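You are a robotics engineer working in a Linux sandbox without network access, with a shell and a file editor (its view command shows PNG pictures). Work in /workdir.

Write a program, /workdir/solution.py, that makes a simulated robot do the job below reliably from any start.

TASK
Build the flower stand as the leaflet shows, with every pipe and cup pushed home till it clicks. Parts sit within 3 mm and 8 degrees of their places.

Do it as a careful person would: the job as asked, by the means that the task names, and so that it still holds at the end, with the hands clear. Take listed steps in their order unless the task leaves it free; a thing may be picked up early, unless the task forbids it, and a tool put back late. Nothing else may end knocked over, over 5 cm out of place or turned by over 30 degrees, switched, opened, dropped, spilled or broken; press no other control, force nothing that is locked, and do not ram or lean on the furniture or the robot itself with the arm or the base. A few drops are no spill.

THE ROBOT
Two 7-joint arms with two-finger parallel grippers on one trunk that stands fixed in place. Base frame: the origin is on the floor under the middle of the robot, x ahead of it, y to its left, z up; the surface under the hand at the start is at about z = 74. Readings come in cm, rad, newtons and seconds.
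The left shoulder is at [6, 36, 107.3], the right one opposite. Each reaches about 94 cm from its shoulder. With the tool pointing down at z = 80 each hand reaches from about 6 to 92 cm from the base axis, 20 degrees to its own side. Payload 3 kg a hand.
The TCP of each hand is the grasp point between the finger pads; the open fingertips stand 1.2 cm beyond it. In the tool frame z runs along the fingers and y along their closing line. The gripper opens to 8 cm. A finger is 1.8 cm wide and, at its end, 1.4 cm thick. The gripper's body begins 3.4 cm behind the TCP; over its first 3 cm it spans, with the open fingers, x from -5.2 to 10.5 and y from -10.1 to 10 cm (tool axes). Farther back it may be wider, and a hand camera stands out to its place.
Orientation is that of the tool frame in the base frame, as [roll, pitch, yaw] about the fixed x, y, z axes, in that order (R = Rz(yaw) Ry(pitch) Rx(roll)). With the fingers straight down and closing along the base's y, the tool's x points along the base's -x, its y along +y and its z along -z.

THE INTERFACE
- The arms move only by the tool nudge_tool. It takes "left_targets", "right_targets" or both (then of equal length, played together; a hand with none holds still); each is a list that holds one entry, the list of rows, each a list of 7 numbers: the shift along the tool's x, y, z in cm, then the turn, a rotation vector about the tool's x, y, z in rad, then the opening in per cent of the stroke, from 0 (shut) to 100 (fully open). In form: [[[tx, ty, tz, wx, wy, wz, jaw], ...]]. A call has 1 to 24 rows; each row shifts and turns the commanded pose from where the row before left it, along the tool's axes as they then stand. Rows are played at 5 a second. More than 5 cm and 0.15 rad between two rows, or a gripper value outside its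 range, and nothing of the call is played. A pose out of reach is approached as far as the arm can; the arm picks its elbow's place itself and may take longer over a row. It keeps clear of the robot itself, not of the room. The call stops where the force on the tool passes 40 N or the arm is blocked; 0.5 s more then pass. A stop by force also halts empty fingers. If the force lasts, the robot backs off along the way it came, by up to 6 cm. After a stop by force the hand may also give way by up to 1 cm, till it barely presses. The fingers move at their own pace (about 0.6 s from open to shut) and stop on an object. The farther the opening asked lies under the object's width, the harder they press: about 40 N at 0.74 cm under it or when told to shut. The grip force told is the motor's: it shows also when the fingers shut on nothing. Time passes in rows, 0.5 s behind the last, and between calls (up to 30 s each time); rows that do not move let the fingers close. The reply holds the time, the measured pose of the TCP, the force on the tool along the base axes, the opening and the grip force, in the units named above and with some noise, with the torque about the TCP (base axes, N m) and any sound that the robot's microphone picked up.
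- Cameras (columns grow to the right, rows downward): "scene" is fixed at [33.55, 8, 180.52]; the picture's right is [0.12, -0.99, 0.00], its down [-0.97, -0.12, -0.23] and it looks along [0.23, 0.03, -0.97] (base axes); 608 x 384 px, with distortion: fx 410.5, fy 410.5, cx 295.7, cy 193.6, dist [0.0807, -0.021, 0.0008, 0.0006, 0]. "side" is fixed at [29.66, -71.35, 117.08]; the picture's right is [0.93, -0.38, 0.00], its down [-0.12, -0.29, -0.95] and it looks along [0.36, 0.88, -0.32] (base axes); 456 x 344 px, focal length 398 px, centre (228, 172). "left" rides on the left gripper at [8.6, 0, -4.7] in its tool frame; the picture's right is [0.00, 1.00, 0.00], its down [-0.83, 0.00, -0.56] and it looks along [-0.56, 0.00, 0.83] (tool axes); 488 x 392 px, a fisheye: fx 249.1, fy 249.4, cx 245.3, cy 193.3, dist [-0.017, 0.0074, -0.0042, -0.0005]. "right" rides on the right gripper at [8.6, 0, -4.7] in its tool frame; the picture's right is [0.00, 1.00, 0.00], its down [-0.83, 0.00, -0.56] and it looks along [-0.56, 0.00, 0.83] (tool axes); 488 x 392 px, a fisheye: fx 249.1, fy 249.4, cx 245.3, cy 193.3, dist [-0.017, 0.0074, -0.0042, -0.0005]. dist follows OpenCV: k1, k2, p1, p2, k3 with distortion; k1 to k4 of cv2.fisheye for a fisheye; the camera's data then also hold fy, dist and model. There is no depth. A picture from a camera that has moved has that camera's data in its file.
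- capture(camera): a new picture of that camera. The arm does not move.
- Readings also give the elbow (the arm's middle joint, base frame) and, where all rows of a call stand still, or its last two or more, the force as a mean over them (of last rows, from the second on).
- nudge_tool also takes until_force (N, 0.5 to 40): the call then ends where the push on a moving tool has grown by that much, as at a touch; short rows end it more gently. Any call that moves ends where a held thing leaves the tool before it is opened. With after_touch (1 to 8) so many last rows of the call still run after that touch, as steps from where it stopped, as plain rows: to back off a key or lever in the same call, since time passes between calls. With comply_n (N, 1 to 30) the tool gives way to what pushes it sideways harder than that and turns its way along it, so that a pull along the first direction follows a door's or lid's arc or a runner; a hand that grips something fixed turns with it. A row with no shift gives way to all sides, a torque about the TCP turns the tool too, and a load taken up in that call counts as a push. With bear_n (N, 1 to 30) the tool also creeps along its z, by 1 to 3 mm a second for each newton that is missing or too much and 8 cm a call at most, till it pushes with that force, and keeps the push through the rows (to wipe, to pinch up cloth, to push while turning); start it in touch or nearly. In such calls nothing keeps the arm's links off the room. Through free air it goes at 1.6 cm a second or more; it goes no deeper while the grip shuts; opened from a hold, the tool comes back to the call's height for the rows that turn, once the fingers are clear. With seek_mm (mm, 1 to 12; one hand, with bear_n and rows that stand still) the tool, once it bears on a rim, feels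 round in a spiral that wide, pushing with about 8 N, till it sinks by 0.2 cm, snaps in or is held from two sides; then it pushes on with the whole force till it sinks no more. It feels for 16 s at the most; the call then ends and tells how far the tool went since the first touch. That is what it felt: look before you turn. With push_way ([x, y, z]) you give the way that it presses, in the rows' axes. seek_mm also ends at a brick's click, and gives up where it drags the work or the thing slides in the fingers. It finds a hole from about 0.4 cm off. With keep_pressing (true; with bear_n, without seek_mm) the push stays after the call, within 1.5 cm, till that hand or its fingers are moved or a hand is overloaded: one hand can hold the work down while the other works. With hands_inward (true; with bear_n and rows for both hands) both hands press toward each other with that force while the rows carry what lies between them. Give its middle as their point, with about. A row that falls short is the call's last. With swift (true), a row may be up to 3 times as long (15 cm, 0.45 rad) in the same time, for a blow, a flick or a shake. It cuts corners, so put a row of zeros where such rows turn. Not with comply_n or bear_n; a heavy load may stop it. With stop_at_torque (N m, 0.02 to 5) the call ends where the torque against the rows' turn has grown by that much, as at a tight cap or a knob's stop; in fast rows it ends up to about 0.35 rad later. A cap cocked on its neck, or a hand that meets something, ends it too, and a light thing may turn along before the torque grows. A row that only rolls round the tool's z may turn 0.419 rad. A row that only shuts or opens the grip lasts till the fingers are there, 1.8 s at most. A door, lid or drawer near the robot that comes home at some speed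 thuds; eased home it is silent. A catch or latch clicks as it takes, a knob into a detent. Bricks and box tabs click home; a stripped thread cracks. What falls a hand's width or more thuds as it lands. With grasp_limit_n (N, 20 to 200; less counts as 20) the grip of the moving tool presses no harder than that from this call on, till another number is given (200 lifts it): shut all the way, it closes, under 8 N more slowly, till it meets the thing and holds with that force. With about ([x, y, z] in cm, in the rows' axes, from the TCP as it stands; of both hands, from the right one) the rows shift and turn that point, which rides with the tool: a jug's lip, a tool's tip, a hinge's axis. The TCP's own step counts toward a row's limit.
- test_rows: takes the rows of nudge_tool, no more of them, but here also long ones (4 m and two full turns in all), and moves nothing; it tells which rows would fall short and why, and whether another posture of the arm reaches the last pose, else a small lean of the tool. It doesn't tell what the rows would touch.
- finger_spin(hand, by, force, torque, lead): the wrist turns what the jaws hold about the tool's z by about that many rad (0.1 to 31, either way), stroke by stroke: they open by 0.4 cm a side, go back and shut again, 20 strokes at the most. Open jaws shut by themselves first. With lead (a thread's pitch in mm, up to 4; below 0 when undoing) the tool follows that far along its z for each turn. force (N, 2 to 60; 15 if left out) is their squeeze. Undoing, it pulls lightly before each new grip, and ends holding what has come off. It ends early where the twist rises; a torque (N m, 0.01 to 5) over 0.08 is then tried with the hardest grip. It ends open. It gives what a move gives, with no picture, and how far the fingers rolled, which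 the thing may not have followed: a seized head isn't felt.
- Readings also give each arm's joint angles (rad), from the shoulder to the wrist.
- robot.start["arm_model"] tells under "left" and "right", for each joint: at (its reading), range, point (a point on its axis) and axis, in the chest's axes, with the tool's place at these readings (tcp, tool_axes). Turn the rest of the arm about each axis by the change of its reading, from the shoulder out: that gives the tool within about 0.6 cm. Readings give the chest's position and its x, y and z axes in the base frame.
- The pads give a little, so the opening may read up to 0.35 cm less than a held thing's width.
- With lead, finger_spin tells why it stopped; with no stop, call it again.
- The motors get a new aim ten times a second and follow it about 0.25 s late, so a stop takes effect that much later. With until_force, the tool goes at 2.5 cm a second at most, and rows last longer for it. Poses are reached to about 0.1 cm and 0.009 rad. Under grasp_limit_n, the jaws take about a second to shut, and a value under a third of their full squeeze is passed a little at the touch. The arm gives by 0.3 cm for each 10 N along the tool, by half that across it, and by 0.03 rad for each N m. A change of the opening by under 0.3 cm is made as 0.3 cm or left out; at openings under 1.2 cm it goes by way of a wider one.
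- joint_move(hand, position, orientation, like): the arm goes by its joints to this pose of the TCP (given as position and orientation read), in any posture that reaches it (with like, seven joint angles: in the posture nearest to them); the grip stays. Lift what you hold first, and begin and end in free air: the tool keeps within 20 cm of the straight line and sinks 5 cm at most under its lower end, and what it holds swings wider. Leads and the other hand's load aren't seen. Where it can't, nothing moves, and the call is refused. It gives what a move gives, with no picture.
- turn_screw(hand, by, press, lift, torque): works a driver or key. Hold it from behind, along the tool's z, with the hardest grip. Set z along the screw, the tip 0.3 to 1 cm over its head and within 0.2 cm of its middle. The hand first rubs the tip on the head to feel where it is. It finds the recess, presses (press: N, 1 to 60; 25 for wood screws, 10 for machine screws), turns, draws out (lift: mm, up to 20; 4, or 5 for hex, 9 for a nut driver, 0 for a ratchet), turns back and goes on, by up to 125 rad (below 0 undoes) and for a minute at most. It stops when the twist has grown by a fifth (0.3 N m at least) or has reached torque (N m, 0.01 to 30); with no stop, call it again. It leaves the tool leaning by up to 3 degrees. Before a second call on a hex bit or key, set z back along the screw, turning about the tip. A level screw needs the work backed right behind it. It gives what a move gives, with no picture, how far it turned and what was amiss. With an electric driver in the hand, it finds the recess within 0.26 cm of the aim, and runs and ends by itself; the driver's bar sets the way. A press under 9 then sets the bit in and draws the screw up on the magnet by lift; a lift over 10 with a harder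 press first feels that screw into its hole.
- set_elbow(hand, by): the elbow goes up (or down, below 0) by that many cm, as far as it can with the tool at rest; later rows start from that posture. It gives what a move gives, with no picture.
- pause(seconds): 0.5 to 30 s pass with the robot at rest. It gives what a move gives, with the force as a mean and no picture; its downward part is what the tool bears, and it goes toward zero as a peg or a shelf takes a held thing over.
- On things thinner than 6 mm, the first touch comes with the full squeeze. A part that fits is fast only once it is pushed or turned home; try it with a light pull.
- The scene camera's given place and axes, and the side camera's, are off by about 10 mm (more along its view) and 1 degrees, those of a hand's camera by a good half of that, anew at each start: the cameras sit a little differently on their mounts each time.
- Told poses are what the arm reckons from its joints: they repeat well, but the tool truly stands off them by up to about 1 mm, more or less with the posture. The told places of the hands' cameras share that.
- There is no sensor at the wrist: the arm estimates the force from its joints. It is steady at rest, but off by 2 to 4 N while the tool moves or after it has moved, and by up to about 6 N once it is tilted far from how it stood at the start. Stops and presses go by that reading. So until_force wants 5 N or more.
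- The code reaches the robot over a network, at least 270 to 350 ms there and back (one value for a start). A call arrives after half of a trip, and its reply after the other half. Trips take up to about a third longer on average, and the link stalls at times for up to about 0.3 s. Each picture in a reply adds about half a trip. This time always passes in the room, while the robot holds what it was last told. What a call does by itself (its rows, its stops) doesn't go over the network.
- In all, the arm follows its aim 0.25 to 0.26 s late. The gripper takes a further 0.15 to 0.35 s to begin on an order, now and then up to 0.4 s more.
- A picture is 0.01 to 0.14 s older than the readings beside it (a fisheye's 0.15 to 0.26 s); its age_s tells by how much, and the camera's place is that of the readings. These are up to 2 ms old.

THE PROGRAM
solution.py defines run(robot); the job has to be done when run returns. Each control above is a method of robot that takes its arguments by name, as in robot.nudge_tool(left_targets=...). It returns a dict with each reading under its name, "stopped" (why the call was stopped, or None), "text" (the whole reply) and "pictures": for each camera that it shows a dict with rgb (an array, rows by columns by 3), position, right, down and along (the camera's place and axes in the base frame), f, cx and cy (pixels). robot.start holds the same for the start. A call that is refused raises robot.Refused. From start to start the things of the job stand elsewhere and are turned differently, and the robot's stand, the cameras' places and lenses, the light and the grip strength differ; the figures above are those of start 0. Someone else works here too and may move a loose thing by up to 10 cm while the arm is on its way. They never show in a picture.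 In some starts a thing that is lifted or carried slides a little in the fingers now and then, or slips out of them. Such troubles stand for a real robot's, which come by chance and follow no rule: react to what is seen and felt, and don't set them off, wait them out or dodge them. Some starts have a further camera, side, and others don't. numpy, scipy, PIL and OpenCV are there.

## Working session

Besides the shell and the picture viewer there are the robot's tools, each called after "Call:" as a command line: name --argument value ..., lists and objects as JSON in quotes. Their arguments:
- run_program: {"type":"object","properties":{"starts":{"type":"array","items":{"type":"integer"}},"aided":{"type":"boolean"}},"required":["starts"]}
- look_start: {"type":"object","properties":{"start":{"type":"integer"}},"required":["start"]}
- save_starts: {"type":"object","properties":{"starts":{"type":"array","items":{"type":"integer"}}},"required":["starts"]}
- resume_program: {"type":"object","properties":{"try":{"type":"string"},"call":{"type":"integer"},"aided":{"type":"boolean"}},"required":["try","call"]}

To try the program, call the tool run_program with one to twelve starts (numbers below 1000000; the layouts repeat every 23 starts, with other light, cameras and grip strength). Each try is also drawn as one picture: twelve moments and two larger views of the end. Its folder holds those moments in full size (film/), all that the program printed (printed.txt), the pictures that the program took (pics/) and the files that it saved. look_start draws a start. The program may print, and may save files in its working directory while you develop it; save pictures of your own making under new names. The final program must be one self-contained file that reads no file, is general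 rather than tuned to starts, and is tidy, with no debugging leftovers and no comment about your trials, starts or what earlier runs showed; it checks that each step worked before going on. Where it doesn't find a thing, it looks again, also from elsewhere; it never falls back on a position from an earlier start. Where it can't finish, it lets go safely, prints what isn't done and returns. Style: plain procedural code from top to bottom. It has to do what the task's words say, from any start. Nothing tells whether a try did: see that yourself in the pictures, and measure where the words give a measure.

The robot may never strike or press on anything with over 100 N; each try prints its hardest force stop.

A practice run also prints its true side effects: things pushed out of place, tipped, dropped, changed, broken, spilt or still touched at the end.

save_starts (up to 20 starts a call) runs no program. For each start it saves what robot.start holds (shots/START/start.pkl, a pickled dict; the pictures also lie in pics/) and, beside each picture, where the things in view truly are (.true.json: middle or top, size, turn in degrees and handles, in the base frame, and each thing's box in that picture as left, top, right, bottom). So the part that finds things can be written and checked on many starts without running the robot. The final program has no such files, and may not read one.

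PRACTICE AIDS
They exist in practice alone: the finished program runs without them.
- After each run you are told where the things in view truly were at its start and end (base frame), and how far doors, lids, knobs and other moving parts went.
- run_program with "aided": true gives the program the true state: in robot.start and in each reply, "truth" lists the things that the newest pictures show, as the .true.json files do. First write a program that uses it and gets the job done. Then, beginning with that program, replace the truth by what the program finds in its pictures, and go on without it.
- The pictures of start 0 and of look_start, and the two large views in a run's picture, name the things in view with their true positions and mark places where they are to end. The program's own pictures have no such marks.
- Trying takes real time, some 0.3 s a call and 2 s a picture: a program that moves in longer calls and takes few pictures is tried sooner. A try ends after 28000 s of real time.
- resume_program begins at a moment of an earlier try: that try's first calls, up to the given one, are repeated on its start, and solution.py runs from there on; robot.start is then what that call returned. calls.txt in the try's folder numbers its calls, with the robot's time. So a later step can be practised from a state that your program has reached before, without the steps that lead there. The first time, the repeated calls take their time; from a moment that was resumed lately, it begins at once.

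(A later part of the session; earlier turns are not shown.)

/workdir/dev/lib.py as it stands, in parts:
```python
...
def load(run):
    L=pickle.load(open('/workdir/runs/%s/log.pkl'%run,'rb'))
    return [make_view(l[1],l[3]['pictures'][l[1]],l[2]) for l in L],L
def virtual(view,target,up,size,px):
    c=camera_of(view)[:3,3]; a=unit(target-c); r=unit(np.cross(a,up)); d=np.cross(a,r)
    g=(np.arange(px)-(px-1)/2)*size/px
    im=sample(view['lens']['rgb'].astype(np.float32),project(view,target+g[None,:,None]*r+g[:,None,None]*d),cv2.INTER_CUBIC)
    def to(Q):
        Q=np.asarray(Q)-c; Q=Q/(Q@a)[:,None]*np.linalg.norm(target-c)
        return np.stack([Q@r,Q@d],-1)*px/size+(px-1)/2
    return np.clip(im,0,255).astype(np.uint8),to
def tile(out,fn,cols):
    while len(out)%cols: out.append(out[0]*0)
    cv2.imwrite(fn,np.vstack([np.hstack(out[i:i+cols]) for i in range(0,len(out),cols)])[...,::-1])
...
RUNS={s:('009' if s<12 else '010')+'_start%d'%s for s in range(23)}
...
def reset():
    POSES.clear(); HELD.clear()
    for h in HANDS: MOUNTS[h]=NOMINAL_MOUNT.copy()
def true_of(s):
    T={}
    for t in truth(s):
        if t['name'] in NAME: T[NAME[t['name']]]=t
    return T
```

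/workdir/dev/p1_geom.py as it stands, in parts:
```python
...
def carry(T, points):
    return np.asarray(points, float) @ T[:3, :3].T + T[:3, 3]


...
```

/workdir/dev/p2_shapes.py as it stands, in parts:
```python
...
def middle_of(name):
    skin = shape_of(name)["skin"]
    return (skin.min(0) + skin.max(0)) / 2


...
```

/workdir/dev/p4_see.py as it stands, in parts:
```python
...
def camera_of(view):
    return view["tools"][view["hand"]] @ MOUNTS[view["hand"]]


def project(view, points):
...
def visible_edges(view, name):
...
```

```bash
cd /workdir/dev; cat p4_see.py p5_find.py
```

```text
# ---------------------------------------------------------------- pictures, and fitting shapes to their edges

NOMINAL_MOUNT = frame(np.column_stack([Y, (-0.828, 0, -0.561), (-0.561, 0, 0.828)]), (8.6, 0, -4.72))
MOUNTS = {hand: NOMINAL_MOUNT.copy() for hand in HANDS}
POSES = {}
HELD = {}


def pose_in(view, name):
    """POSES holds a thing's pose in the base frame, or in the tool frame while a hand holds it."""
    return view["tools"][HELD[name]] @ POSES[name] if name in HELD else POSES[name]


def camera_of(view):
    return view["tools"][view["hand"]] @ MOUNTS[view["hand"]]


def project(view, points):
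    local, lens = carry(inverse(camera_of(view)), points), view["lens"]
    r = np.hypot(local[..., 0], local[..., 1]) + 1e-9
    t = np.minimum(np.arctan2(r, local[..., 2]), 1.5)
    k, tt = lens["dist"], t * t
    s = t * (1 + tt * (k[0] + tt * (k[1] + tt * (k[2] + tt * k[3])))) / r
    return np.stack([lens["cx"] + lens["f"] * s * local[..., 0], lens["cy"] + lens["fy"] * s * local[..., 1]], -1).astype(np.float32)


def sample(image, pixels, how=cv2.INTER_LINEAR):
    return cv2.remap(image, np.atleast_2d(pixels[..., 0]), np.atleast_2d(pixels[..., 1]), how).reshape(pixels.shape[:-1] + image.shape[2:])


def free_range(view):
    """For each pixel, how far the camera sees before a gripper or the rim of the lens is in the way."""
    rows, columns = np.indices(view["image"].shape[:2])
    inside = (np.hypot(columns - view["lens"]["cx"], rows - view["lens"]["cy"]) < 236) & (rows > 3) & (rows < rows.max() - 3)
    free, eye = np.where(inside, 1e3, 0).astype(np.float32), camera_of(view)[:3, 3]
    for hand in HANDS:
        for corners in gripper_blocks(view["widths"][hand]):
            corners = carry(view["tools"][hand], corners)
            if angle(corners.mean(0) - eye, camera_of(view)[:3, 2]) < 80:
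                patch = cv2.fillConvexPoly(np.zeros(free.shape, np.uint8), cv2.convexHull(np.int32(project(view, corners))), 1)
                free[patch > 0] = np.minimum(free[patch > 0], np.linalg.norm(corners - eye, axis=1).min())
    return cv2.erode(free, np.ones((7, 7)))


def outline(shape, eye):
    """Points and outward normals of the edges that a shape shows to an eye, in the shape's own frame."""
    centre, axis, r, rise, spread = np.split(shape["flanks"], [3, 6, 7, 8], axis=1)
    height = ((eye - centre) * axis).sum(1, keepdims=True)
    aside = eye - centre - height * axis
    cos = (spread * r - rise * height) / (spread * np.linalg.norm(aside, axis=1, keepdims=True) + 1e-9)
    seen, points, normals = np.abs(cos[:, 0]) < 1, [], []
    for sign in (1, -1):
        out = cos * unit(aside) + sign * np.sqrt(np.maximum(1 - cos ** 2, 0)) * np.cross(axis, unit(aside))
        points.append((centre + r * out)[seen])
        normals.append((rise * axis + spread * out)[seen])
    spot, along, face, other, always = np.split(shape["creases"], [3, 6, 9, 12], axis=1)
    shown = [((eye - spot) * n).sum(1) > 0 for n in (face, other)]
    seen = np.where(always[:, 0] > 0, shown[0], shown[0] != shown[1])
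    across = unit(np.cross(along, eye - spot))
    across *= np.where((across * np.where(always > 0, other, face + other)).sum(1, keepdims=True) < 0, -1, 1)
    return np.vstack(points + [spot[seen]]), np.vstack(normals + [across[seen]])


def hidden(shape, points, eye):
    if "half" in shape:
        ends = (np.array([-1, 1])[:, None, None] * (shape["half"] - 0.15) - points) / (eye - points + 1e-9)
        return np.maximum(ends.min(0).max(1), 0) < ends.max(0).min(1)
    ray, middle = unit(eye - points), shape["low"] + VOXEL / 2 * np.array(shape["solid"].shape)
    radius, nearest = np.linalg.norm(middle - shape["low"]), ((middle - points) * ray).sum(1)
    hit = np.linalg.norm(points + np.maximum(nearest, 0)[:, None] * ray - middle, axis=1) < radius
    steps = np.maximum(nearest[hit, None] - radius, 0) + np.arange(0, 2 * radius, 0.15)
    cells = np.int32((points[hit, None] + steps[..., None] * ray[hit, None] - shape["low"]) / VOXEL + 0.5)
    hit[hit] = shape["solid"].ravel()[np.ravel_multi_index(np.moveaxis(cells, -1, 0), shape["solid"].shape, mode="clip")].any(1)
    return hit


def visible_edges(view, name):
    eye, T = camera_of(view)[:3, 3], pose_in(view, name)
    points, normals = outline(shape_of(name), carry(inverse(T), eye))
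    if name.startswith("fingers"):
        seen = np.full(len(points), HELD[name] == view["hand"])
    else:
        placed = carry(T, points)
        seen = sample(view["free"], project(view, placed), cv2.INTER_NEAREST) > np.linalg.norm(placed - eye, axis=1)
        for other in POSES:
            if seen.any() and not other.startswith("fingers"):
                back = inverse(pose_in(view, other))
                seen[seen] = ~hidden(shape_of(other), carry(back, placed[seen]), carry(back, eye))
    return points[seen], normals[seen]


def find_edges(view, points, normals, reach):
    """How many pixels out along its normal each edge lies in the picture, how clear it is, and a pixel's size there."""
    pixel = np.linalg.norm(points - camera_of(view)[:3, 3], axis=1) / view["lens"]["f"]
    offsets = np.arange(-reach - 1.5, reach + 1.6, 0.5)
    start = project(view, points)
    way = project(view, points + normals * pixel[:, None]) - start
    profile = sample(view["image"], np.float32(start[:, None] + offsets[:, None] * way[:, None]), cv2.INTER_CUBIC)
    slope = np.linalg.norm(profile[:, 4:] - profile[:, :-4], axis=2) / view["grain"]
    before, here, after, offsets = slope[:, :-2], slope[:, 1:-1], slope[:, 2:], offsets[3:-3]
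    worth = np.sqrt(here) * (here >= before) * (here >= after) * np.exp(-0.7 * (offsets / reach) ** 2)
    best = np.arange(len(points)), worth.argmax(1)
    shift = 0.25 * (before - after)[best] / np.minimum((before - 2 * here + after)[best], -1e-6)
    clear = (worth[best] > 0) * here[best] ** 2 / (here[best] ** 2 + 9)
    return offsets[best[1]] + np.clip(shift, -0.25, 0.25), clear, pixel


def fit(bodies, views, reaches, calibrate=False):
    """Moves rigid bodies, each given as (names, spread of shift in cm and turn in degrees), onto the pictures' edges.

    Returns for each body the share of its visible outline that the pictures bear out, and that outline's length."""
    spreads = [spread for _, spread in bodies] + [[1, 1, 1, 1.5, 1.5, 1.5] if calibrate else [1e-4] * 6] * len(HANDS)
    prior = (np.array(spreads) * ([1] * 3 + [math.pi / 180] * 3)).ravel() ** -2.0
    moved, edges = np.zeros(len(prior)), {}
    for n, reach in enumerate(reaches):
        information, pull, support = np.diag(prior), -prior * moved, np.zeros((len(bodies), 2))
        pivots = [carry(POSES[names[0]], middle_of(names[0])) for names, _ in bodies]
        for v, view in enumerate(views):
            camera = camera_of(view)
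            for b, (names, _) in enumerate(bodies):
                if n % 4 == 0:
                    edges.update({(v, name): visible_edges(view, name) for name in names})
                local = np.vstack([carry(POSES[name], edges[v, name][0]) for name in names])
                across = np.vstack([edges[v, name][1] @ POSES[name][:3, :3].T for name in names])
                if len(local) == 0:
                    continue
                parent = view["tools"][HELD[names[0]]] if names[0] in HELD else np.eye(4)
                points, normals = carry(parent, local), across @ parent[:3, :3].T
                miss, clear, pixel = find_edges(view, points, normals, reach)
                weight = clear / (1 + (miss / (0.35 * reach)) ** 2) / (1.5 * pixel) ** 2
                J = np.hstack([across, np.cross(local - pivots[b], across), -normals @ camera[:3, :3],
                               -np.cross(points - camera[:3, 3], normals) @ camera[:3, :3]])
                slots = np.r_[6 * b + np.arange(6), 6 * (len(bodies) + HANDS.index(view["hand"])) + np.arange(6)]
                information[np.ix_(slots, slots)] += J.T @ (J * weight[:, None])
                pull[slots] += J.T @ (weight * miss * pixel)
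                support[b] += (clear * np.exp(-0.5 * (miss / np.maximum(1, 0.07 / pixel)) ** 2)).sum(), len(miss)
        step = np.linalg.solve(information, pull)
        moved += step
        step = step.reshape(-1, 6)
        for (names, _), pivot, change in zip(bodies, pivots, step):
            for name in names:
                POSES[name] = frame(p=pivot) @ twist(change) @ frame(p=-pivot) @ POSES[name]
        for hand, change in zip(HANDS, step[len(bodies):]):
            MOUNTS[hand] = MOUNTS[hand] @ twist(change)
    return [(good / max(count, 1), count) for good, count in support]


def make_view(hand, picture, readings):
    image = cv2.GaussianBlur(picture["rgb"].astype(np.float32), (0, 0), 0.6)
    grain = np.median(np.linalg.norm(image[40:250, 82:412] - image[40:250, 80:410], axis=2))
    view = dict(hand=hand, lens=picture, image=image, grain=max(grain, 2.0),
                tools={h: tool_pose(readings, h) for h in HANDS}, widths={h: readings[h + "_gripper_width"] for h in HANDS})
    view["free"] = free_range(view)
    return view


# ---------------------------------------------------------------- finding things

COLOURS = ["wood", "white", "grey", "dark", "green"]
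CASTS = {}
CELL, LAYER, LAYERS = 0.3, 0.6, 18
TABLE = 74.0


def seat_camera(hand, views):
    """Finds how the camera sits on its mount, roughly, from where it sees the open fingers."""
    views = [view for view in views if view["hand"] == hand]
    shade = cv2.GaussianBlur(np.mean([np.log(view["image"].mean(2) + 20) for view in views], 0), (0, 0), 1.5)
    slope = np.dstack([cv2.Sobel(shade, cv2.CV_32F, 1, 0), cv2.Sobel(shade, cv2.CV_32F, 0, 1)])
    view = dict(views[0], tools={hand: np.eye(4)})
    points, normals = (column[::3] for column in outline(SHAPES["fingers"], MOUNTS[hand][:3, 3]))
    way = unit(project(view, points + 0.05 * normals) - project(view, points))
    shifts = np.indices((33, 25, 33)).reshape(3, -1).T * 0.14 - [2.24, 1.68, 2.24]
    scores = [np.tanh(np.abs((sample(slope, project(view, points - part[:, None])) * way).sum(2))).sum(1)
              for part in np.array_split(shifts, 8)]
    MOUNTS[hand] = shifted(MOUNTS[hand], shifts[np.argmax(np.concatenate(scores))])


def ramp(value, zero, one):
    return np.clip((value - zero) / (one - zero), 0, 1)


def warmth_of(image):
    return (image[..., 0] - image[..., 2]) / (image.mean(2) + 10)


def colours_of(view):
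    """How much each pixel looks like each of COLOURS, whatever the light."""
    if "colours" not in view:
        image = view["image"]
        shade = image.mean(2)
        wood = ramp(warmth_of(image) - CASTS[view["hand"]], 0.15, 0.35)
        green = ramp((image[..., 1] - np.maximum(image[..., 0], image[..., 2])) / (shade + 10), 0.08, 0.25)
        light = cv2.medianBlur(np.uint8(shade / (1.25 - 0.25 * wood))[::4, ::4].copy(), 25)
        shade = shade / (cv2.resize(light, shade.shape[::-1]) + 1.0)
        plain = (1 - wood) * (1 - green)
        view["colours"] = np.float32([wood, plain * ramp(shade, 0.7, 1.15), plain * ramp(shade, 0.25, 0.5) * ramp(shade, 1.3, 0.9),
                                      (1 - green) * ramp(shade, 0.8, 0.55), green])
    return view["colours"]


def colour_match(name, views):
    votes = []
    for view in views:
        for colour, core in shape_of(name)["core"].items():
            pixels = project(view, carry(pose_in(view, name), core[::len(core) // 40 + 1]))
            votes += list(sample(colours_of(view)[COLOURS.index(colour)], pixels)[sample(view["free"], pixels, cv2.INTER_NEAREST) > 100])
    return np.mean(votes) if votes else 0.0


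def edge_layers(views, low, high, layers=LAYERS):
    """Level slices through the space over the table, holding the edge directions and colours on which the views agree."""
    size = np.int32((np.array(high) - low) / CELL / 4) + 1
    grid = (np.moveaxis(np.indices(size), 0, -1) * 4 + 1.5) * CELL + low
    total = np.zeros((layers, 8, *(4 * size)), np.float32)
    for view in views:
        eye, image = camera_of(view)[:3, 3], cv2.GaussianBlur(view["image"], (0, 0), 0.7)
        for layer, sums in enumerate(total):
            points = np.dstack([grid, np.full(size, TABLE + 0.2 + layer * LAYER)])
            pixels = cv2.resize(project(view, points), None, fx=4, fy=4)
            sight = np.linalg.norm(points - eye, axis=2)
            weight = cv2.resize(np.float32(ramp((eye[2] - points[..., 2]) / sight, 0.5, 0.8) * 35 / sight), None, fx=4, fy=4)
            weight *= sample(view["free"], pixels, cv2.INTER_NEAREST) > 100
            flat = sample(image, pixels)
            dx, dy = (cv2.Sobel(flat, cv2.CV_32F, *order, scale=0.25 / view["grain"]) for order in ((0, 1), (1, 0)))
            xx, yy, xy = (cv2.transform(a * b, np.ones((1, 3))) for a, b in ((dx, dx), (dy, dy), (dx, dy)))
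            sums[:2] += np.array([xx - yy, 2 * xy]) * (weight / (0.6 * (xx + yy) + 0.6 * cv2.GaussianBlur(xx + yy, (0, 0), 2) + 16))
            sums[2:7] += np.array([sample(plane, pixels) for plane in colours_of(view)]) * weight
            sums[7] += weight
    total[:, :7] /= total[:, 7:] + 0.15
    return dict(low=np.array(low), layers=total[:, :7])


def guesses(names, space, floors, count):
    """The poses, resting on one of the floors (heights over the table), at which a rigid body best matches the slices."""
    layers, found = space["layers"], []
    base = inverse(POSES[names[0]]) if len(names) > 1 else None
    for lean, roll, period in RESTS[kind_of(names[0])]:
        rest, edges, cores = resting(names[0], lean, roll), [], []
        for name in names:
            T, shape = rest if base is None else rest @ base @ POSES[name], shape_of(name)
            eye = carry(inverse(T), [0.01, 0, 60])
            points, normals = outline(shape, eye)
            normals = normals @ T[:3, :3].T
            edges.append(table_of(carry(T, points) + 0.05 * normals, normals)[~hidden(shape, points, eye)])
            cores += [table_of(carry(T, core[::len(core) // 12 + 1]), [2 + COLOURS.index(c)]) for c, core in shape["core"].items()]
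        edges, cores = (rows[rows[:, 2] < LAYER * len(layers) - max(floors) - 0.3] for rows in (np.vstack(edges), np.vstack(cores)))
        edges = edges[np.linspace(0, len(edges) - 1, 48).astype(int)]
        span = np.hypot(edges[:, 0], edges[:, 1]).max()
        for floor in floors:
            best, best_yaw = np.zeros((2, *layers.shape[2:]), np.float32)
            for yaw in np.arange(0, period, min(10, 45 / span)):
                R, sums = turn(Z, yaw), np.zeros((2, *best.shape), np.float32)
                twice = 2 * (np.arctan2(edges[:, 4], edges[:, 3]) + math.radians(yaw))
                terms = [(0, p, 0, w) for p, w in zip(edges, np.cos(twice))] + [(0, p, 1, w) for p, w in zip(edges, np.sin(twice))]
                for which, point, channel, weight in terms + [(1, p, int(p[3]), 1) for p in cores]:
                    x, y, z = (round(v) for v in (R @ point[:3] + Z * (floor - 0.2)) / [CELL, CELL, LAYER])
                    into = sums[which, max(-x, 0):best.shape[0] - max(x, 0), max(-y, 0):best.shape[1] - max(y, 0)]
                    cv2.scaleAdd(layers[max(z, 0), channel, max(x, 0):, max(y, 0):][:into.shape[0], :into.shape[1]], weight, into, into)
                score = np.maximum(sums[0] / len(edges), 0) * (0.1 + sums[1] / len(cores))
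                best_yaw[score > best] = yaw
                best = np.maximum(best, score)
            for x, y in np.argwhere((best == cv2.dilate(best, np.ones((7, 7)))) & (best > 0.3 * best.max())):
                spot = [*(space["low"] + CELL * np.array([x, y])), TABLE + floor]
                found.append((best[x, y], frame(turn(Z, best_yaw[x, y]), spot) @ rest))
    return sorted(found, key=lambda guess: -guess[0])[:count]


def overlaps(names):
    own = np.vstack([carry(POSES[name], core[::9]) for name in names for core in shape_of(name)["core"].values()])
    others = [carry(POSES[name], core[::9]) for name in POSES if name in PARTS and name not in names and name not in HELD
              for core in shape_of(name)["core"].values()]
    return bool(others) and (cKDTree(np.vstack(others)).query(own, distance_upper_bound=0.7)[0] < 0.7).mean() > 0.05


def locate(names, views, space, floors, tries=8):
    """Searches the slices for a rigid body and puts the best confirmed pose into POSES. Tells whether there was one."""
    inner = [inverse(POSES[names[0]]) @ POSES[name] for name in names] if len(names) > 1 else [np.eye(4)]
    loose, best, best_worth, tried = names[0] in PARTS, None, ENOUGH if names[0] in PARTS else 0.1, []
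    spread = [1, 1, 0.4, 8, 8, 15] if loose and len(names) == 1 else [1, 1, 0.2, 0.2, 0.2, 5]
    for _, pose in guesses(names, space, floors, 60):
        POSES.update({name: pose @ T for name, T in zip(names, inner)})
        marks = carry(pose, shape_of(names[0])["skin"][::40])
        if any(np.abs(marks - other).max() < 0.9 for other in tried) or loose and overlaps(names):
            continue
        tried.append(marks)
        support, length = fit([(names, spread)], views, [5, 4, 3, 3, 2, 2, 2, 2] if loose else [8, 6, 5, 4, 3, 2])[0]
        worth = support * (0.5 + 0.5 * colour_match(names[0], views))
        TRACE.append((names[0], worth, support, length, POSES[names[0]]))
        if worth > best_worth and length > 50 and not (loose and overlaps(names)):
            best, best_worth = {name: POSES[name] for name in names}, worth
        if len(tried) == tries:
            break
    for name in names:
        POSES.pop(name, None)
    POSES.update(best or {})
    return best is not None


def calibrate(views, names, reaches):
    """Fits the cameras' mounts together with the open fingers and the things named."""
    fingers = {"fingers %d" % (i + 1): hand for i, hand in enumerate(HANDS)}
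    HELD.update(fingers)
    POSES.update({name: np.eye(4) for name in fingers})
    fit([([name], [1e-4] * 6) for name in fingers]
        + [([name], [1, 1, 1, 0.1, 0.1, 3] if name in FIXTURES else [1, 1, 1, 8, 8, 8]) for name in names], views, reaches, True)
    for name in fingers:
        del HELD[name], POSES[name]
    for view in views:
        view["free"] = free_range(view)


ENOUGH = 0.35
TRACE = []
SEARCH_ORDER = LEGS + ["hub", "wide cup", "narrow cup", "ring", "upright", "fork", "long riser", "short riser"]


def find_board(views):
    for hand in HANDS:
        seat_camera(hand, views)
    calibrate(views, [], [4, 3, 2, 2])
    for hand in HANDS:
        CASTS[hand] = min(np.percentile(warmth_of(v["image"])[v["free"] > 100], 25) for v in views if v["hand"] == hand)
    return locate(["board"], views, edge_layers(views, (20, -75), (115, 75), 3), [0.0], 3)


def find_parts(names, views):
    centre = POSES["board"][:2, 3]
    space = edge_layers(views, centre - [28, 58], centre + [34, 50])
    for name in FIXTURES[1:]:
        if name not in POSES:
            locate([name], views, space, [0.9], 4)
    for name in SEARCH_ORDER:
        if name in names:
            locate([name], views, space, [0.2, 0.8])
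```

```bash
cd /workdir/dev; cat lib.py t_det.py mont.py; cat ../solution.py
```

```text
import sys,pickle,json,glob,time

for f in sorted(glob.glob('/workdir/dev/p[0-9]_*.py')): exec(compile(open(f).read(),f,'exec'))
np.set_printoptions(precision=2,suppress=True,linewidth=170)
def load(run):
    L=pickle.load(open('/workdir/runs/%s/log.pkl'%run,'rb'))
    return [make_view(l[1],l[3]['pictures'][l[1]],l[2]) for l in L],L
def virtual(view,target,up,size,px):
    c=camera_of(view)[:3,3]; a=unit(target-c); r=unit(np.cross(a,up)); d=np.cross(a,r)
    g=(np.arange(px)-(px-1)/2)*size/px
    im=sample(view['lens']['rgb'].astype(np.float32),project(view,target+g[None,:,None]*r+g[:,None,None]*d),cv2.INTER_CUBIC)
    def to(Q):
        Q=np.asarray(Q)-c; Q=Q/(Q@a)[:,None]*np.linalg.norm(target-c)
        return np.stack([Q@r,Q@d],-1)*px/size+(px-1)/2
    return np.clip(im,0,255).astype(np.uint8),to
def tile(out,fn,cols):
    while len(out)%cols: out.append(out[0]*0)
    cv2.imwrite(fn,np.vstack([np.hstack(out[i:i+cols]) for i in range(0,len(out),cols)])[...,::-1])
def closeup(v,nm,size,px=400,gain=1.3):
    P,N=visible_edges(v,nm); T=pose_in(v,nm); c=carry(T,shape_of(nm)['creases'][:,:3]); P=carry(T,P)
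    im,to=virtual(v,(c.max(0)+c.min(0))/2,camera_of(v)[:3,1],size,px); im=cv2.convertScaleAbs(im,alpha=gain)
    for u in to(P): cv2.circle(im,tuple(np.round(u*8).astype(int)),8,(255,0,0),-1,cv2.LINE_AA,3)
    return im
def overlay(v,scale=1.5,names=None):
    im=cv2.resize(v['lens']['rgb'],None,fx=scale,fy=scale,interpolation=cv2.INTER_CUBIC)
    m=cv2.resize((v['free']<100).astype(np.uint8),im.shape[1::-1]); im[cv2.Canny(m*255,50,100)>0]=(0,0,255)
    for nm in names or POSES:
        P,N=visible_edges(v,nm)
        if len(P):
            for u in project(v,carry(pose_in(v,nm),P)): cv2.circle(im,tuple(np.round(((u+.5)*scale-.5)*8).astype(int)),5,(255,0,0),-1,cv2.LINE_AA,3)
    return im
def lying(c,az,tilt,half):
    R=turn(Z,az)@turn(Y,tilt); return frame(R,np.array(c)-R@Z*half)
def mounts():
    return ' '.join('%s %s %s'%(h[0],MOUNTS[h][:3,3]-NOMINAL_MOUNT[:3,3],np.degrees(rotvec(NOMINAL_MOUNT[:3,:3].T@MOUNTS[h][:3,:3]))) for h in HANDS)
def truth(s):
    T={}
    for f in sorted(glob.glob(f'/workdir/shots/{s%23}/pics/*.true.json')):
        for t in json.load(open(f))['things']: T[(t['name'],tuple(t['centre']))]=t
    return list(T.values())
RUNS={s:('009' if s<12 else '010')+'_start%d'%s for s in range(23)}
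NAME={'five-way pipe hub':'hub','iron ring weight':'ring','stand leg':'leg','grey upright pipe':'upright','pipe fork':'fork','long thick riser':'long riser','short thin riser':'short riser','wide flower cup':'wide cup','narrow flower cup':'narrow cup','drilled wooden block':'block','pipe work board':'board','notched wooden rest':'rest'}
def reset():
    POSES.clear(); HELD.clear()
    for h in HANDS: MOUNTS[h]=NOMINAL_MOUNT.copy()
def true_of(s):
    T={}
    for t in truth(s):
        if t['name'] in NAME: T[NAME[t['name']]]=t
    return T
exec(open('/workdir/dev/lib.py').read())
cv2.setNumThreads(1)
for a in sys.argv[1:]:
    run=RUNS[int(a)] if a.isdigit() else a; s=int(run.split('start')[1])
    reset(); TRACE.clear(); views,L=load(run); T=true_of(s); t0=time.time()
    ok=find_board(views[:4]); b=POSES['board'][:3,3]-[T['block']['centre'][0],T['block']['centre'][1]+27,74.45]
    calibrate(views,['board'],[8,6,4,3,2,2])
    find_parts(PARTS,views[2:]); calibrate(views,list(POSES),[3,2,2,2])
    line='%2d %.0fs b%.1f'%(s,time.time()-t0,np.abs(b).max())
    for n in ['block','rest']+PARTS:
        if n not in POSES: line+=' %s:MISSING(%.2f)'%(n,max([t[1] for t in TRACE if t[0]==n]+[0])); continue
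        c=carry(POSES[n],middle_of(n)); tc=np.array(T[kind_of(n)]['centre']) if kind_of(n) in T else c
        if n in LEGS: tc=np.array([T['block']['centre'][0]-12+6.2*np.round((c[0]-T['block']['centre'][0]+12)/6.2),T['block']['centre'][1]+53.6,76.6])
        e=np.abs(c-tc+[0,0,.08]).max(); tr=[t for t in TRACE if t[0]==n]; w=max(t[1] for t in tr)
        sk=shape_of(n)['skin']; fw=max([t[1] for t in tr if np.linalg.norm(carry(t[4],middle_of(n))-c)>1 or n=='fork' and t[4][:3,0]@POSES[n][:3,0]<0]+[0])
        if n in LEGS[:3] and e<.3: continue
        line+=' %s %d%s(%d/%d)'%(n[:2],round(e*10),'!!!' if e>.35 else '',w*100,fw*100)
    print(line,flush=True); pickle.dump((POSES,MOUNTS,CASTS),open('/workdir/tmp/det%d.pkl'%s,'wb'))
import sys,glob,cv2,numpy as np
# usage: mont.py out cols scale run idx...   (idx = position in the sorted list of the run's own pictures)
out,cols,scale,run=sys.argv[1],int(sys.argv[2]),float(sys.argv[3]),sys.argv[4]
L=[f for f in sorted(glob.glob(run+'/pics/*.png'),key=lambda f:int(f.split('/')[-1].split('_')[0])) if '/000_' not in f]
idx=[int(a) for a in sys.argv[5:]] or range(len(L)); W=[]
for i in idx:
    im=cv2.resize(cv2.imread(L[i]),(int(488*scale),int(392*scale)),interpolation=cv2.INTER_CUBIC if scale>1 else cv2.INTER_AREA)
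    cv2.putText(im,'%d %s'%(i,L[i].split('/')[-1][:-4]),(3,14),0,.45,(0,255,255),1); W.append(im)
while len(W)%cols: W.append(W[0]*0)
cv2.imwrite(out,np.vstack([np.hstack(W[i:i+cols]) for i in range(0,len(W),cols)])); print(len(L))
import math

import cv2
import numpy as np
from scipy.spatial.transform import Rotation

X, Y, Z = np.eye(3)


def unit(v):
    return v / np.maximum(np.linalg.norm(v, axis=-1, keepdims=True), 1e-12)


def frame(R=np.eye(3), p=(0, 0, 0)):
    T = np.eye(4)
    T[:3, :3], T[:3, 3] = R, p
    return T


def turn(axis, degrees):
    return Rotation.from_rotvec(np.asarray(axis, float) * math.radians(degrees)).as_matrix()


def rotvec(R):
    return Rotation.from_matrix(R).as_rotvec()


def twist(v):
    return frame(Rotation.from_rotvec(v[3:]).as_matrix(), v[:3])


def inverse(T):
    return frame(T[:3, :3].T, -T[:3, :3].T @ T[:3, 3])


def carry(T, points):
    return np.asarray(points, float) @ T[:3, :3].T + T[:3, 3]


def shifted(T, by):
    return frame(T[:3, :3], T[:3, 3] + by)


def align(a, b):
    """The smallest rotation that takes direction a to direction b."""
    axis = np.cross(a, b)
    return Rotation.from_rotvec(unit(axis) * math.atan2(np.linalg.norm(axis), np.dot(a, b))).as_matrix()


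def angle(a, b):
    return math.degrees(math.atan2(np.linalg.norm(np.cross(a, b)), np.dot(a, b)))


# ---------------------------------------------------------------- arm kinematics

ARMS = {}


def read_arms(start):
    chest = frame(np.array(start["chest axes"]).T, start["chest position"])
    for hand, model in start["arm_model"].items():
        axes = unit(np.array(model["axis"]) @ chest[:3, :3].T)
        tool = Rotation.from_matrix(chest[:3, :3] @ np.array(model["tool_axes"]).T).as_matrix()
        ARMS[hand] = dict(at=np.array(model["at"]), range=np.array(model["range"]), axes=axes,
                          cross=np.array([np.cross(np.eye(3), a) for a in axes]),
                          points=carry(chest, model["point"]), tool=frame(tool, carry(chest, model["tcp"])))


def forward(hand, q):
    """For rows of joint angles: the tool's poses, a point on each joint's axis, and the axes."""
    arm = ARMS[hand]
    R, t = np.tile(np.eye(3), (len(q), 1, 1)), np.zeros((len(q), 3))
    points, axes = [], []
    for i, K in enumerate(arm["cross"]):
        points.append(R @ arm["points"][i] + t)
        axes.append(R @ arm["axes"][i])
        d = (q[:, i] - arm["at"][i])[:, None, None]
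        R = R @ (np.eye(3) + np.sin(d) * K + (1 - np.cos(d)) * (K @ K))
        t = points[-1] - R @ arm["points"][i]
    T = np.tile(np.eye(4), (len(q), 1, 1))
    T[:, :3, :3], T[:, :3, 3] = R, t
    return T @ arm["tool"], np.stack(points, 1), np.stack(axes, 1)


def joint_room(hand, q):
    low, high = ARMS[hand]["range"].T
    return np.minimum(q - low, high - q).min(-1)


def solve_joints(hand, goals, seed=None):
    """Joint angles for many tool poses, and which of the poses they reach. With a seed the posture stays near it."""
    arm = ARMS[hand]
    low, high = arm["range"].T
    if seed is None:
        q = np.tile([0, 0.6, 0, 1.5, 0, 0.9, 0], (len(goals), 1)).astype(float)
        out = goals[:, :3, 3] - 15 * goals[:, :3, 2] - arm["points"][0]
        q[:, 0] = np.arctan2(out[:, 1], out[:, 0]) * arm["axes"][0, 2]
        T, _, axes = forward(hand, q)
        rest = Rotation.from_matrix(T[:, :3, :3].transpose(0, 2, 1) @ goals[:, :3, :3]).as_quat()
        q[:, 6] = 2 * np.arctan2(rest[:, 2], rest[:, 3]) * np.sign((axes[:, 6] * T[:, :3, 2]).sum(1))
    else:
        q = np.array(np.broadcast_to(seed, (len(goals), 7)), float)
    rounds = 30 if seed is None else 12
    for n in range(rounds + 1):
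        if seed is None and n < 15:
            middle = (low[6] + high[6]) / 2
            q[:, 6] = (q[:, 6] - middle + math.pi) % (2 * math.pi) - math.pi + middle
        T, points, axes = forward(hand, q)
        miss = np.hstack([goals[:, :3, 3] - T[:, :3, 3],
                          20 * Rotation.from_matrix(goals[:, :3, :3] @ T[:, :3, :3].transpose(0, 2, 1), ).as_rotvec()])
        if n == rounds:
            return q, (np.linalg.norm(miss, axis=1) < 0.1) & (joint_room(hand, q) > 0.03)
        J = np.concatenate([np.cross(axes, T[:, None, :3, 3] - points), 20 * axes], 2).transpose(0, 2, 1)
        wish = np.maximum(low + 0.45 - q, 0) - np.maximum(q - high + 0.45, 0)
        if seed is None:
            wish -= q * [0, 0, 0.25, 0, 0.1, 0, 0]
        wish *= 0.6 * (n < rounds - 4)
        miss -= (J @ wish[:, :, None])[:, :, 0]
        step = wish + (J.transpose(0, 2, 1) @ np.linalg.solve(J @ J.transpose(0, 2, 1) + 0.5 * np.eye(6), miss[:, :, None]))[:, :, 0]
        q += step / np.maximum(1, np.abs(step).max(1, keepdims=True) / 0.4)
        q[:, :6] = np.clip(q[:, :6], low[:6], high[:6])
        q[:, 3] = np.maximum(q[:, 3], 0.52)
import math, pickle, time
import numpy as np
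from scipy.spatial.transform import Rotation as Rot
CAM_T=np.array([8.6,0,-4.7]); 
def pose(r,h):
    T=np.eye(4); T[:3,:3]=Rot.from_euler('xyz',r[h+'_orientation']).as_matrix(); T[:3,3]=r[h+'_position']; return T
def mk(p,R):
    T=np.eye(4); T[:3,:3]=R; T[:3,3]=p; return T
def down(yaw,pitch=0.0):
    return Rot.from_euler('z',yaw,degrees=True).as_matrix()@np.diag([-1.,1,-1])@Rot.from_euler('y',pitch,degrees=True).as_matrix()
class S: pass
def rows_to(A,B,jaw,step=4.0,turn=0.13):
    d=np.linalg.norm(B[:3,3]-A[:3,3]); w=Rot.from_matrix(A[:3,:3].T@B[:3,:3]).as_rotvec()
    n=max(1,math.ceil(d/step),math.ceil(np.linalg.norm(w)/turn))
    rows=[]
    for i in range(n):
        R=A[:3,:3]@Rot.from_rotvec(w*i/n).as_matrix()
        rows.append([*map(float,R.T@(B[:3,3]-A[:3,3])/n),*map(float,w/n),float(jaw)])
    return rows
def go(robot,h,B,jaw=100,step=4.0,turn=0.13,**kw):
    rows=rows_to(pose(S.r,h),B,jaw,step,turn)
    for i in range(0,len(rows),24):
        S.r=robot.nudge_tool(**{h+'_targets':[rows[i:i+24]]},**kw)
        if S.r['stopped']: print('stopped',S.r['stopped']); break
    return S.r
def err(h,B):
    A=pose(S.r,h); return np.round(A[:3,3]-B[:3,3],2), np.round(np.degrees(Rot.from_matrix(A[:3,:3]@B[:3,:3].T).as_rotvec()),2)
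def view_pose(target,dist,yaw,pitch):
    R=down(yaw,pitch); al=R@np.array([-0.56,0,0.83])
    return mk(np.array(target)-al*dist-R@CAM_T,R)
LOG=[]
def shot(robot,h,tag):
    r=robot.capture(camera=h); LOG.append((tag,h,S.r,r)); return r
def tr(robot,name,h=None):
    r=robot.capture(camera=h) if h else S.r
    return [(t['centre'],t.get('yaw'),t.get('tilt')) for t in r['truth'] if name in t['name']]
def extra(r):
    return [l for l in r['text'].split('\n') if not l.startswith(('time','left_','right_','chest')) and 'allow a turn' not in l]
S.jaw={'left':100,'right':100}
def mv(robot,h,B,**kw):
    r=go(robot,h,B,S.jaw[h],**kw)
    if extra(r): print('   ',extra(r))
    return r
def jm(robot,h,B,like=None):
    kw={'like':like} if like else {}
    t=S.r['time']
    S.r=robot.joint_move(hand=h,position=list(map(float,B[:3,3])),orientation=list(map(float,Rot.from_matrix(B[:3,:3]).as_euler('xyz'))),**kw)
    print('jm',h,round(S.r['time']-t,1),S.r[h+'_joint angles'],extra(S.r))
def jaw(robot,h,j,**kw):
    S.jaw[h]=j; S.r=robot.nudge_tool(**{h+'_targets':[[[0,0,0,0,0,0,j]]*2]},**kw); print('jaw',h,j,S.r[h+'_gripper_width'],S.r[h+'_grip_force'],S.r[h+'_ft_force'],extra(S.r))
def rel(robot,h,d,n=1,**kw):
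    A=pose(S.r,h); v=A[:3,:3].T@np.array(d,float)/n
    S.r=robot.nudge_tool(**{h+'_targets':[[[*map(float,v),0,0,0,S.jaw[h]]]*n]},**kw); r=S.r
    print(' rel',h,np.round(d,2),r[h+'_position'],'F',r[h+'_ft_force'],'M',r[h+'_ft_torque'],r[h+'_gripper_width'],r['stopped'] or '',extra(r) or '')
    return r
def sh(B,d):
    B=B.copy(); B[:3,3]+=d; return B
def Rz(a): return Rot.from_euler('z',a,degrees=True).as_matrix()

def run(robot):
    S.r=robot.start; read_arms(robot.start)
    LOG.append(('start','left',{k:v for k,v in S.r.items() if k!='pictures'},{'pictures':{'left':S.r['pictures']['left']}}))
    LOG.append(('start','right',{k:v for k,v in S.r.items() if k!='pictures'},{'pictures':{'right':S.r['pictures']['right']}}))
    B=[t for t in S.r['truth'] if 'drilled' in t['name']][0]['centre']; cx,cy=B[0],B[1]+27
    def station(h,x,y,dist):
        sy=36 if h=='left' else -36
        G=[]
        for back in np.arange(0,30,2.):
            yaw=0.7*np.degrees(np.arctan2(y-sy,x-8))
            G.append(view_pose([x,y,75],dist+back*.2,yaw,14-back))
        q,ok=solve_joints(h,np.array(G)); return G[int(np.argmax(ok&(q[:,3]>.8)))]
    for x,yr,yl,dist in ((64,-22,22,46),(cx+4,cy-6,cy+32,33),(cx+2,cy-24,cy+15,33),(cx+4,cy-42,cy-2,33)):
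        R={h:(pose(S.r,h),station(h,x,y,dist)) for h,y in (('left',yl),('right',yr))}
        n=max(len(rows_to(*R[h],100,4.5)) for h in R); rows={}
        for h,(A,B) in R.items():
            w=Rot.from_matrix(A[:3,:3].T@B[:3,:3]).as_rotvec()
            rows[h+'_targets']=[[[*map(float,(A[:3,:3]@Rot.from_rotvec(w*i/n).as_matrix()).T@(B[:3,3]-A[:3,3])/n),*map(float,w/n),100] for i in range(n)]]
        S.r=robot.nudge_tool(**rows)
        if extra(S.r): print(extra(S.r))
        shot(robot,'left','survey'); shot(robot,'right','survey')
    pickle.dump(LOG,open('log.pkl','wb'))
```

View /workdir/start0/pics/000_scene.png

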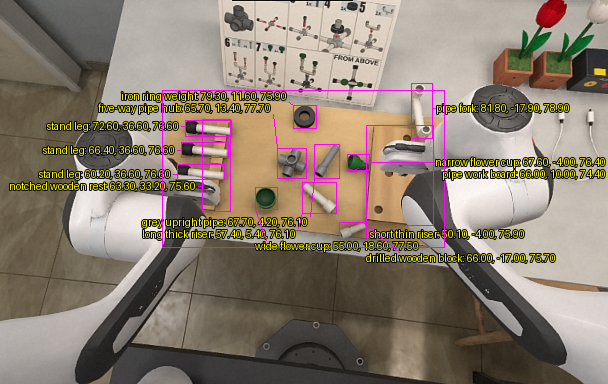

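```bash
cd /workdir; python3 dev/mont.py tmp/m.png 4 0.8 runs/010_start17; ls start0/pics; cat runs/010_start17/calls.txt | head -20
```

```text
8
000_left.json
000_left.png
000_right.json
000_right.png
000_scene.json
000_scene.png
000_side.json
000_side.png
1 2.1 s nudge_tool
2 2.5 s capture
3 3.1 s capture
4 6.2 s nudge_tool
5 6.6 s capture
6 7.2 s capture
7 9.1 s nudge_tool
8 9.4 s capture
9 10.0 s capture
10 12.3 s nudge_tool
11 12.7 s capture
12 13.2 s capture
```

View /workdir/tmp/m.png

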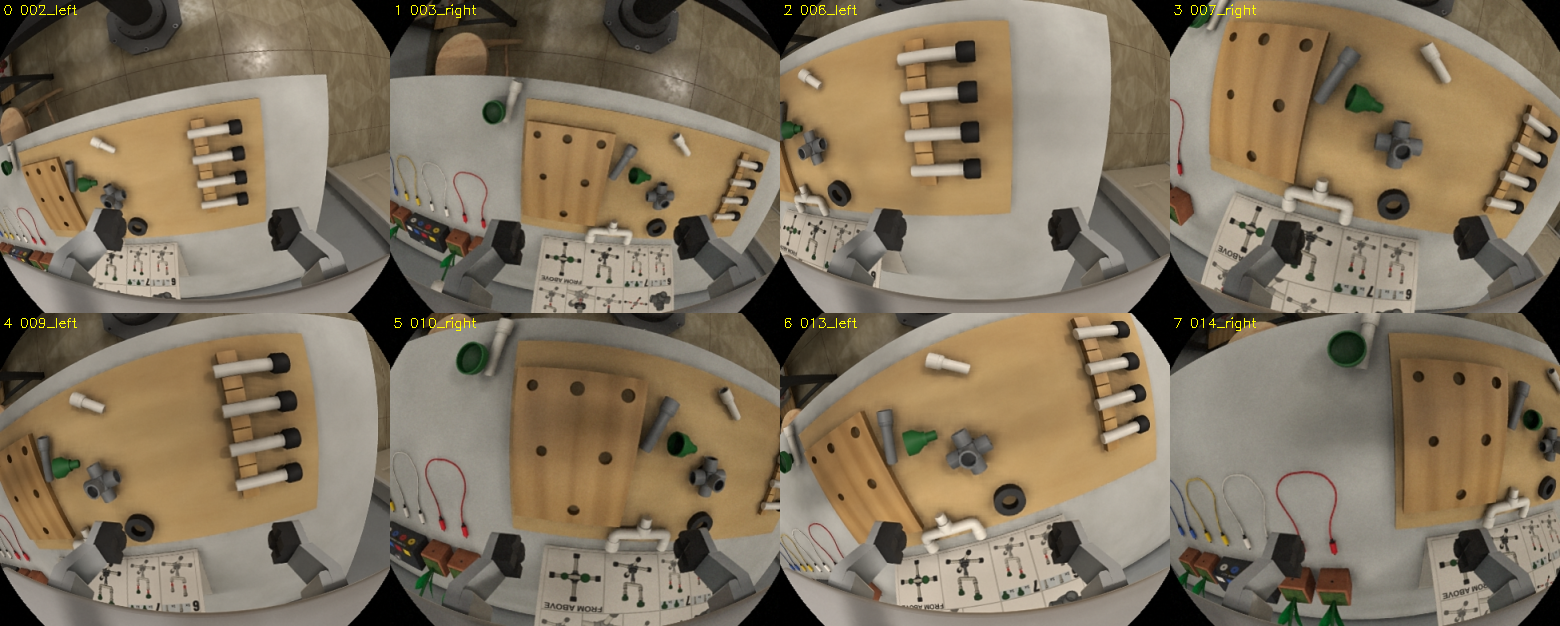

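```bash
cd /workdir/dev; cat > t_false.py <<'E'
exec(open('/workdir/dev/lib.py').read())
out=[]
for s,n in [(3,'upright'),(6,'upright'),(18,'upright'),(4,'short riser'),(6,'short riser'),(9,'short riser'),(14,'short riser'),(19,'short riser'),(9,'long riser'),(17,'long riser')]:
    reset(); views,L=load(RUNS[s]); P,M,C=pickle.load(open('/workdir/tmp/det%d.pkl'%s,'rb')); POSES.update(P); MOUNTS.update(M); CASTS.update(C)
    c=carry(POSES[n],middle_of(n)); t=np.array(true_of(s)[n]['centre']); print(s,n,c,POSES[n][:3,2],t,POSES['board'][:3,3])
    for p in (c,t):
        v=min(views[2:],key=lambda v:np.linalg.norm(project(v,p[None])[0]-[244,170]))
        im,to=virtual(v,p,camera_of(v)[:3,1],20,300)
        if p is c:
            for u in to(carry(POSES[n],visible_edges(v,n)[0])): cv2.circle(im,tuple(np.round(u*8).astype(int)),6,(255,0,0),-1,cv2.LINE_AA,3)
        out.append(im)
tile(out,'/workdir/tmp/m.png',6)
E
python3 t_false.py
```

```text
3 upright [ 89.01 -19.85  75.57] [0.06 0.98 0.2 ] [ 52.4 -25.5  75.7] [71.05  9.95 74.37]
6 upright [84.07 -2.27 75.77] [ 0.04 -1.    0.  ] [48.1 -3.7 75.8] [65.96  0.02 74.37]
18 upright [94.42 -2.79 75.47] [-0.02  0.99  0.13] [ 58.1 -20.7  75.8] [75.99  9.86 74.32]
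4 short riser [68.35 30.93 75.46] [-0.11  0.99 -0.05] [ 64.2 -37.2  75. ] [61.35  4.89 74.49]
6 short riser [73.58 26.56 74.77] [-0.05  1.   -0.04] [ 63.  -39.7  75. ] [65.96  0.02 74.37]
9 short riser [50.36 30.76 75.  ] [0.01 1.   0.  ] [ 51.2 -10.5  75.9] [56.23  4.88 74.43]
14 short riser [61.96 21.32 74.44] [ 0.01  1.   -0.04] [ 49.6 -10.3  75.9] [60.99 -5.11 74.33]
19 short riser [45.76 31.92 74.49] [ 1.   -0.07 -0.  ] [ 69.4 -35.6  75. ] [70.93  4.9  74.3 ]
9 long riser [74.59  8.25 75.56] [ 0.02 -1.    0.05] [ 61.3 -35.6  75.2] [56.23  4.88 74.43]
17 long riser [89.14 -0.68 75.62] [ 0.03 -1.   -0.03] [ 54.6 -41.4  75.2] [71.   -0.06 74.31]
```

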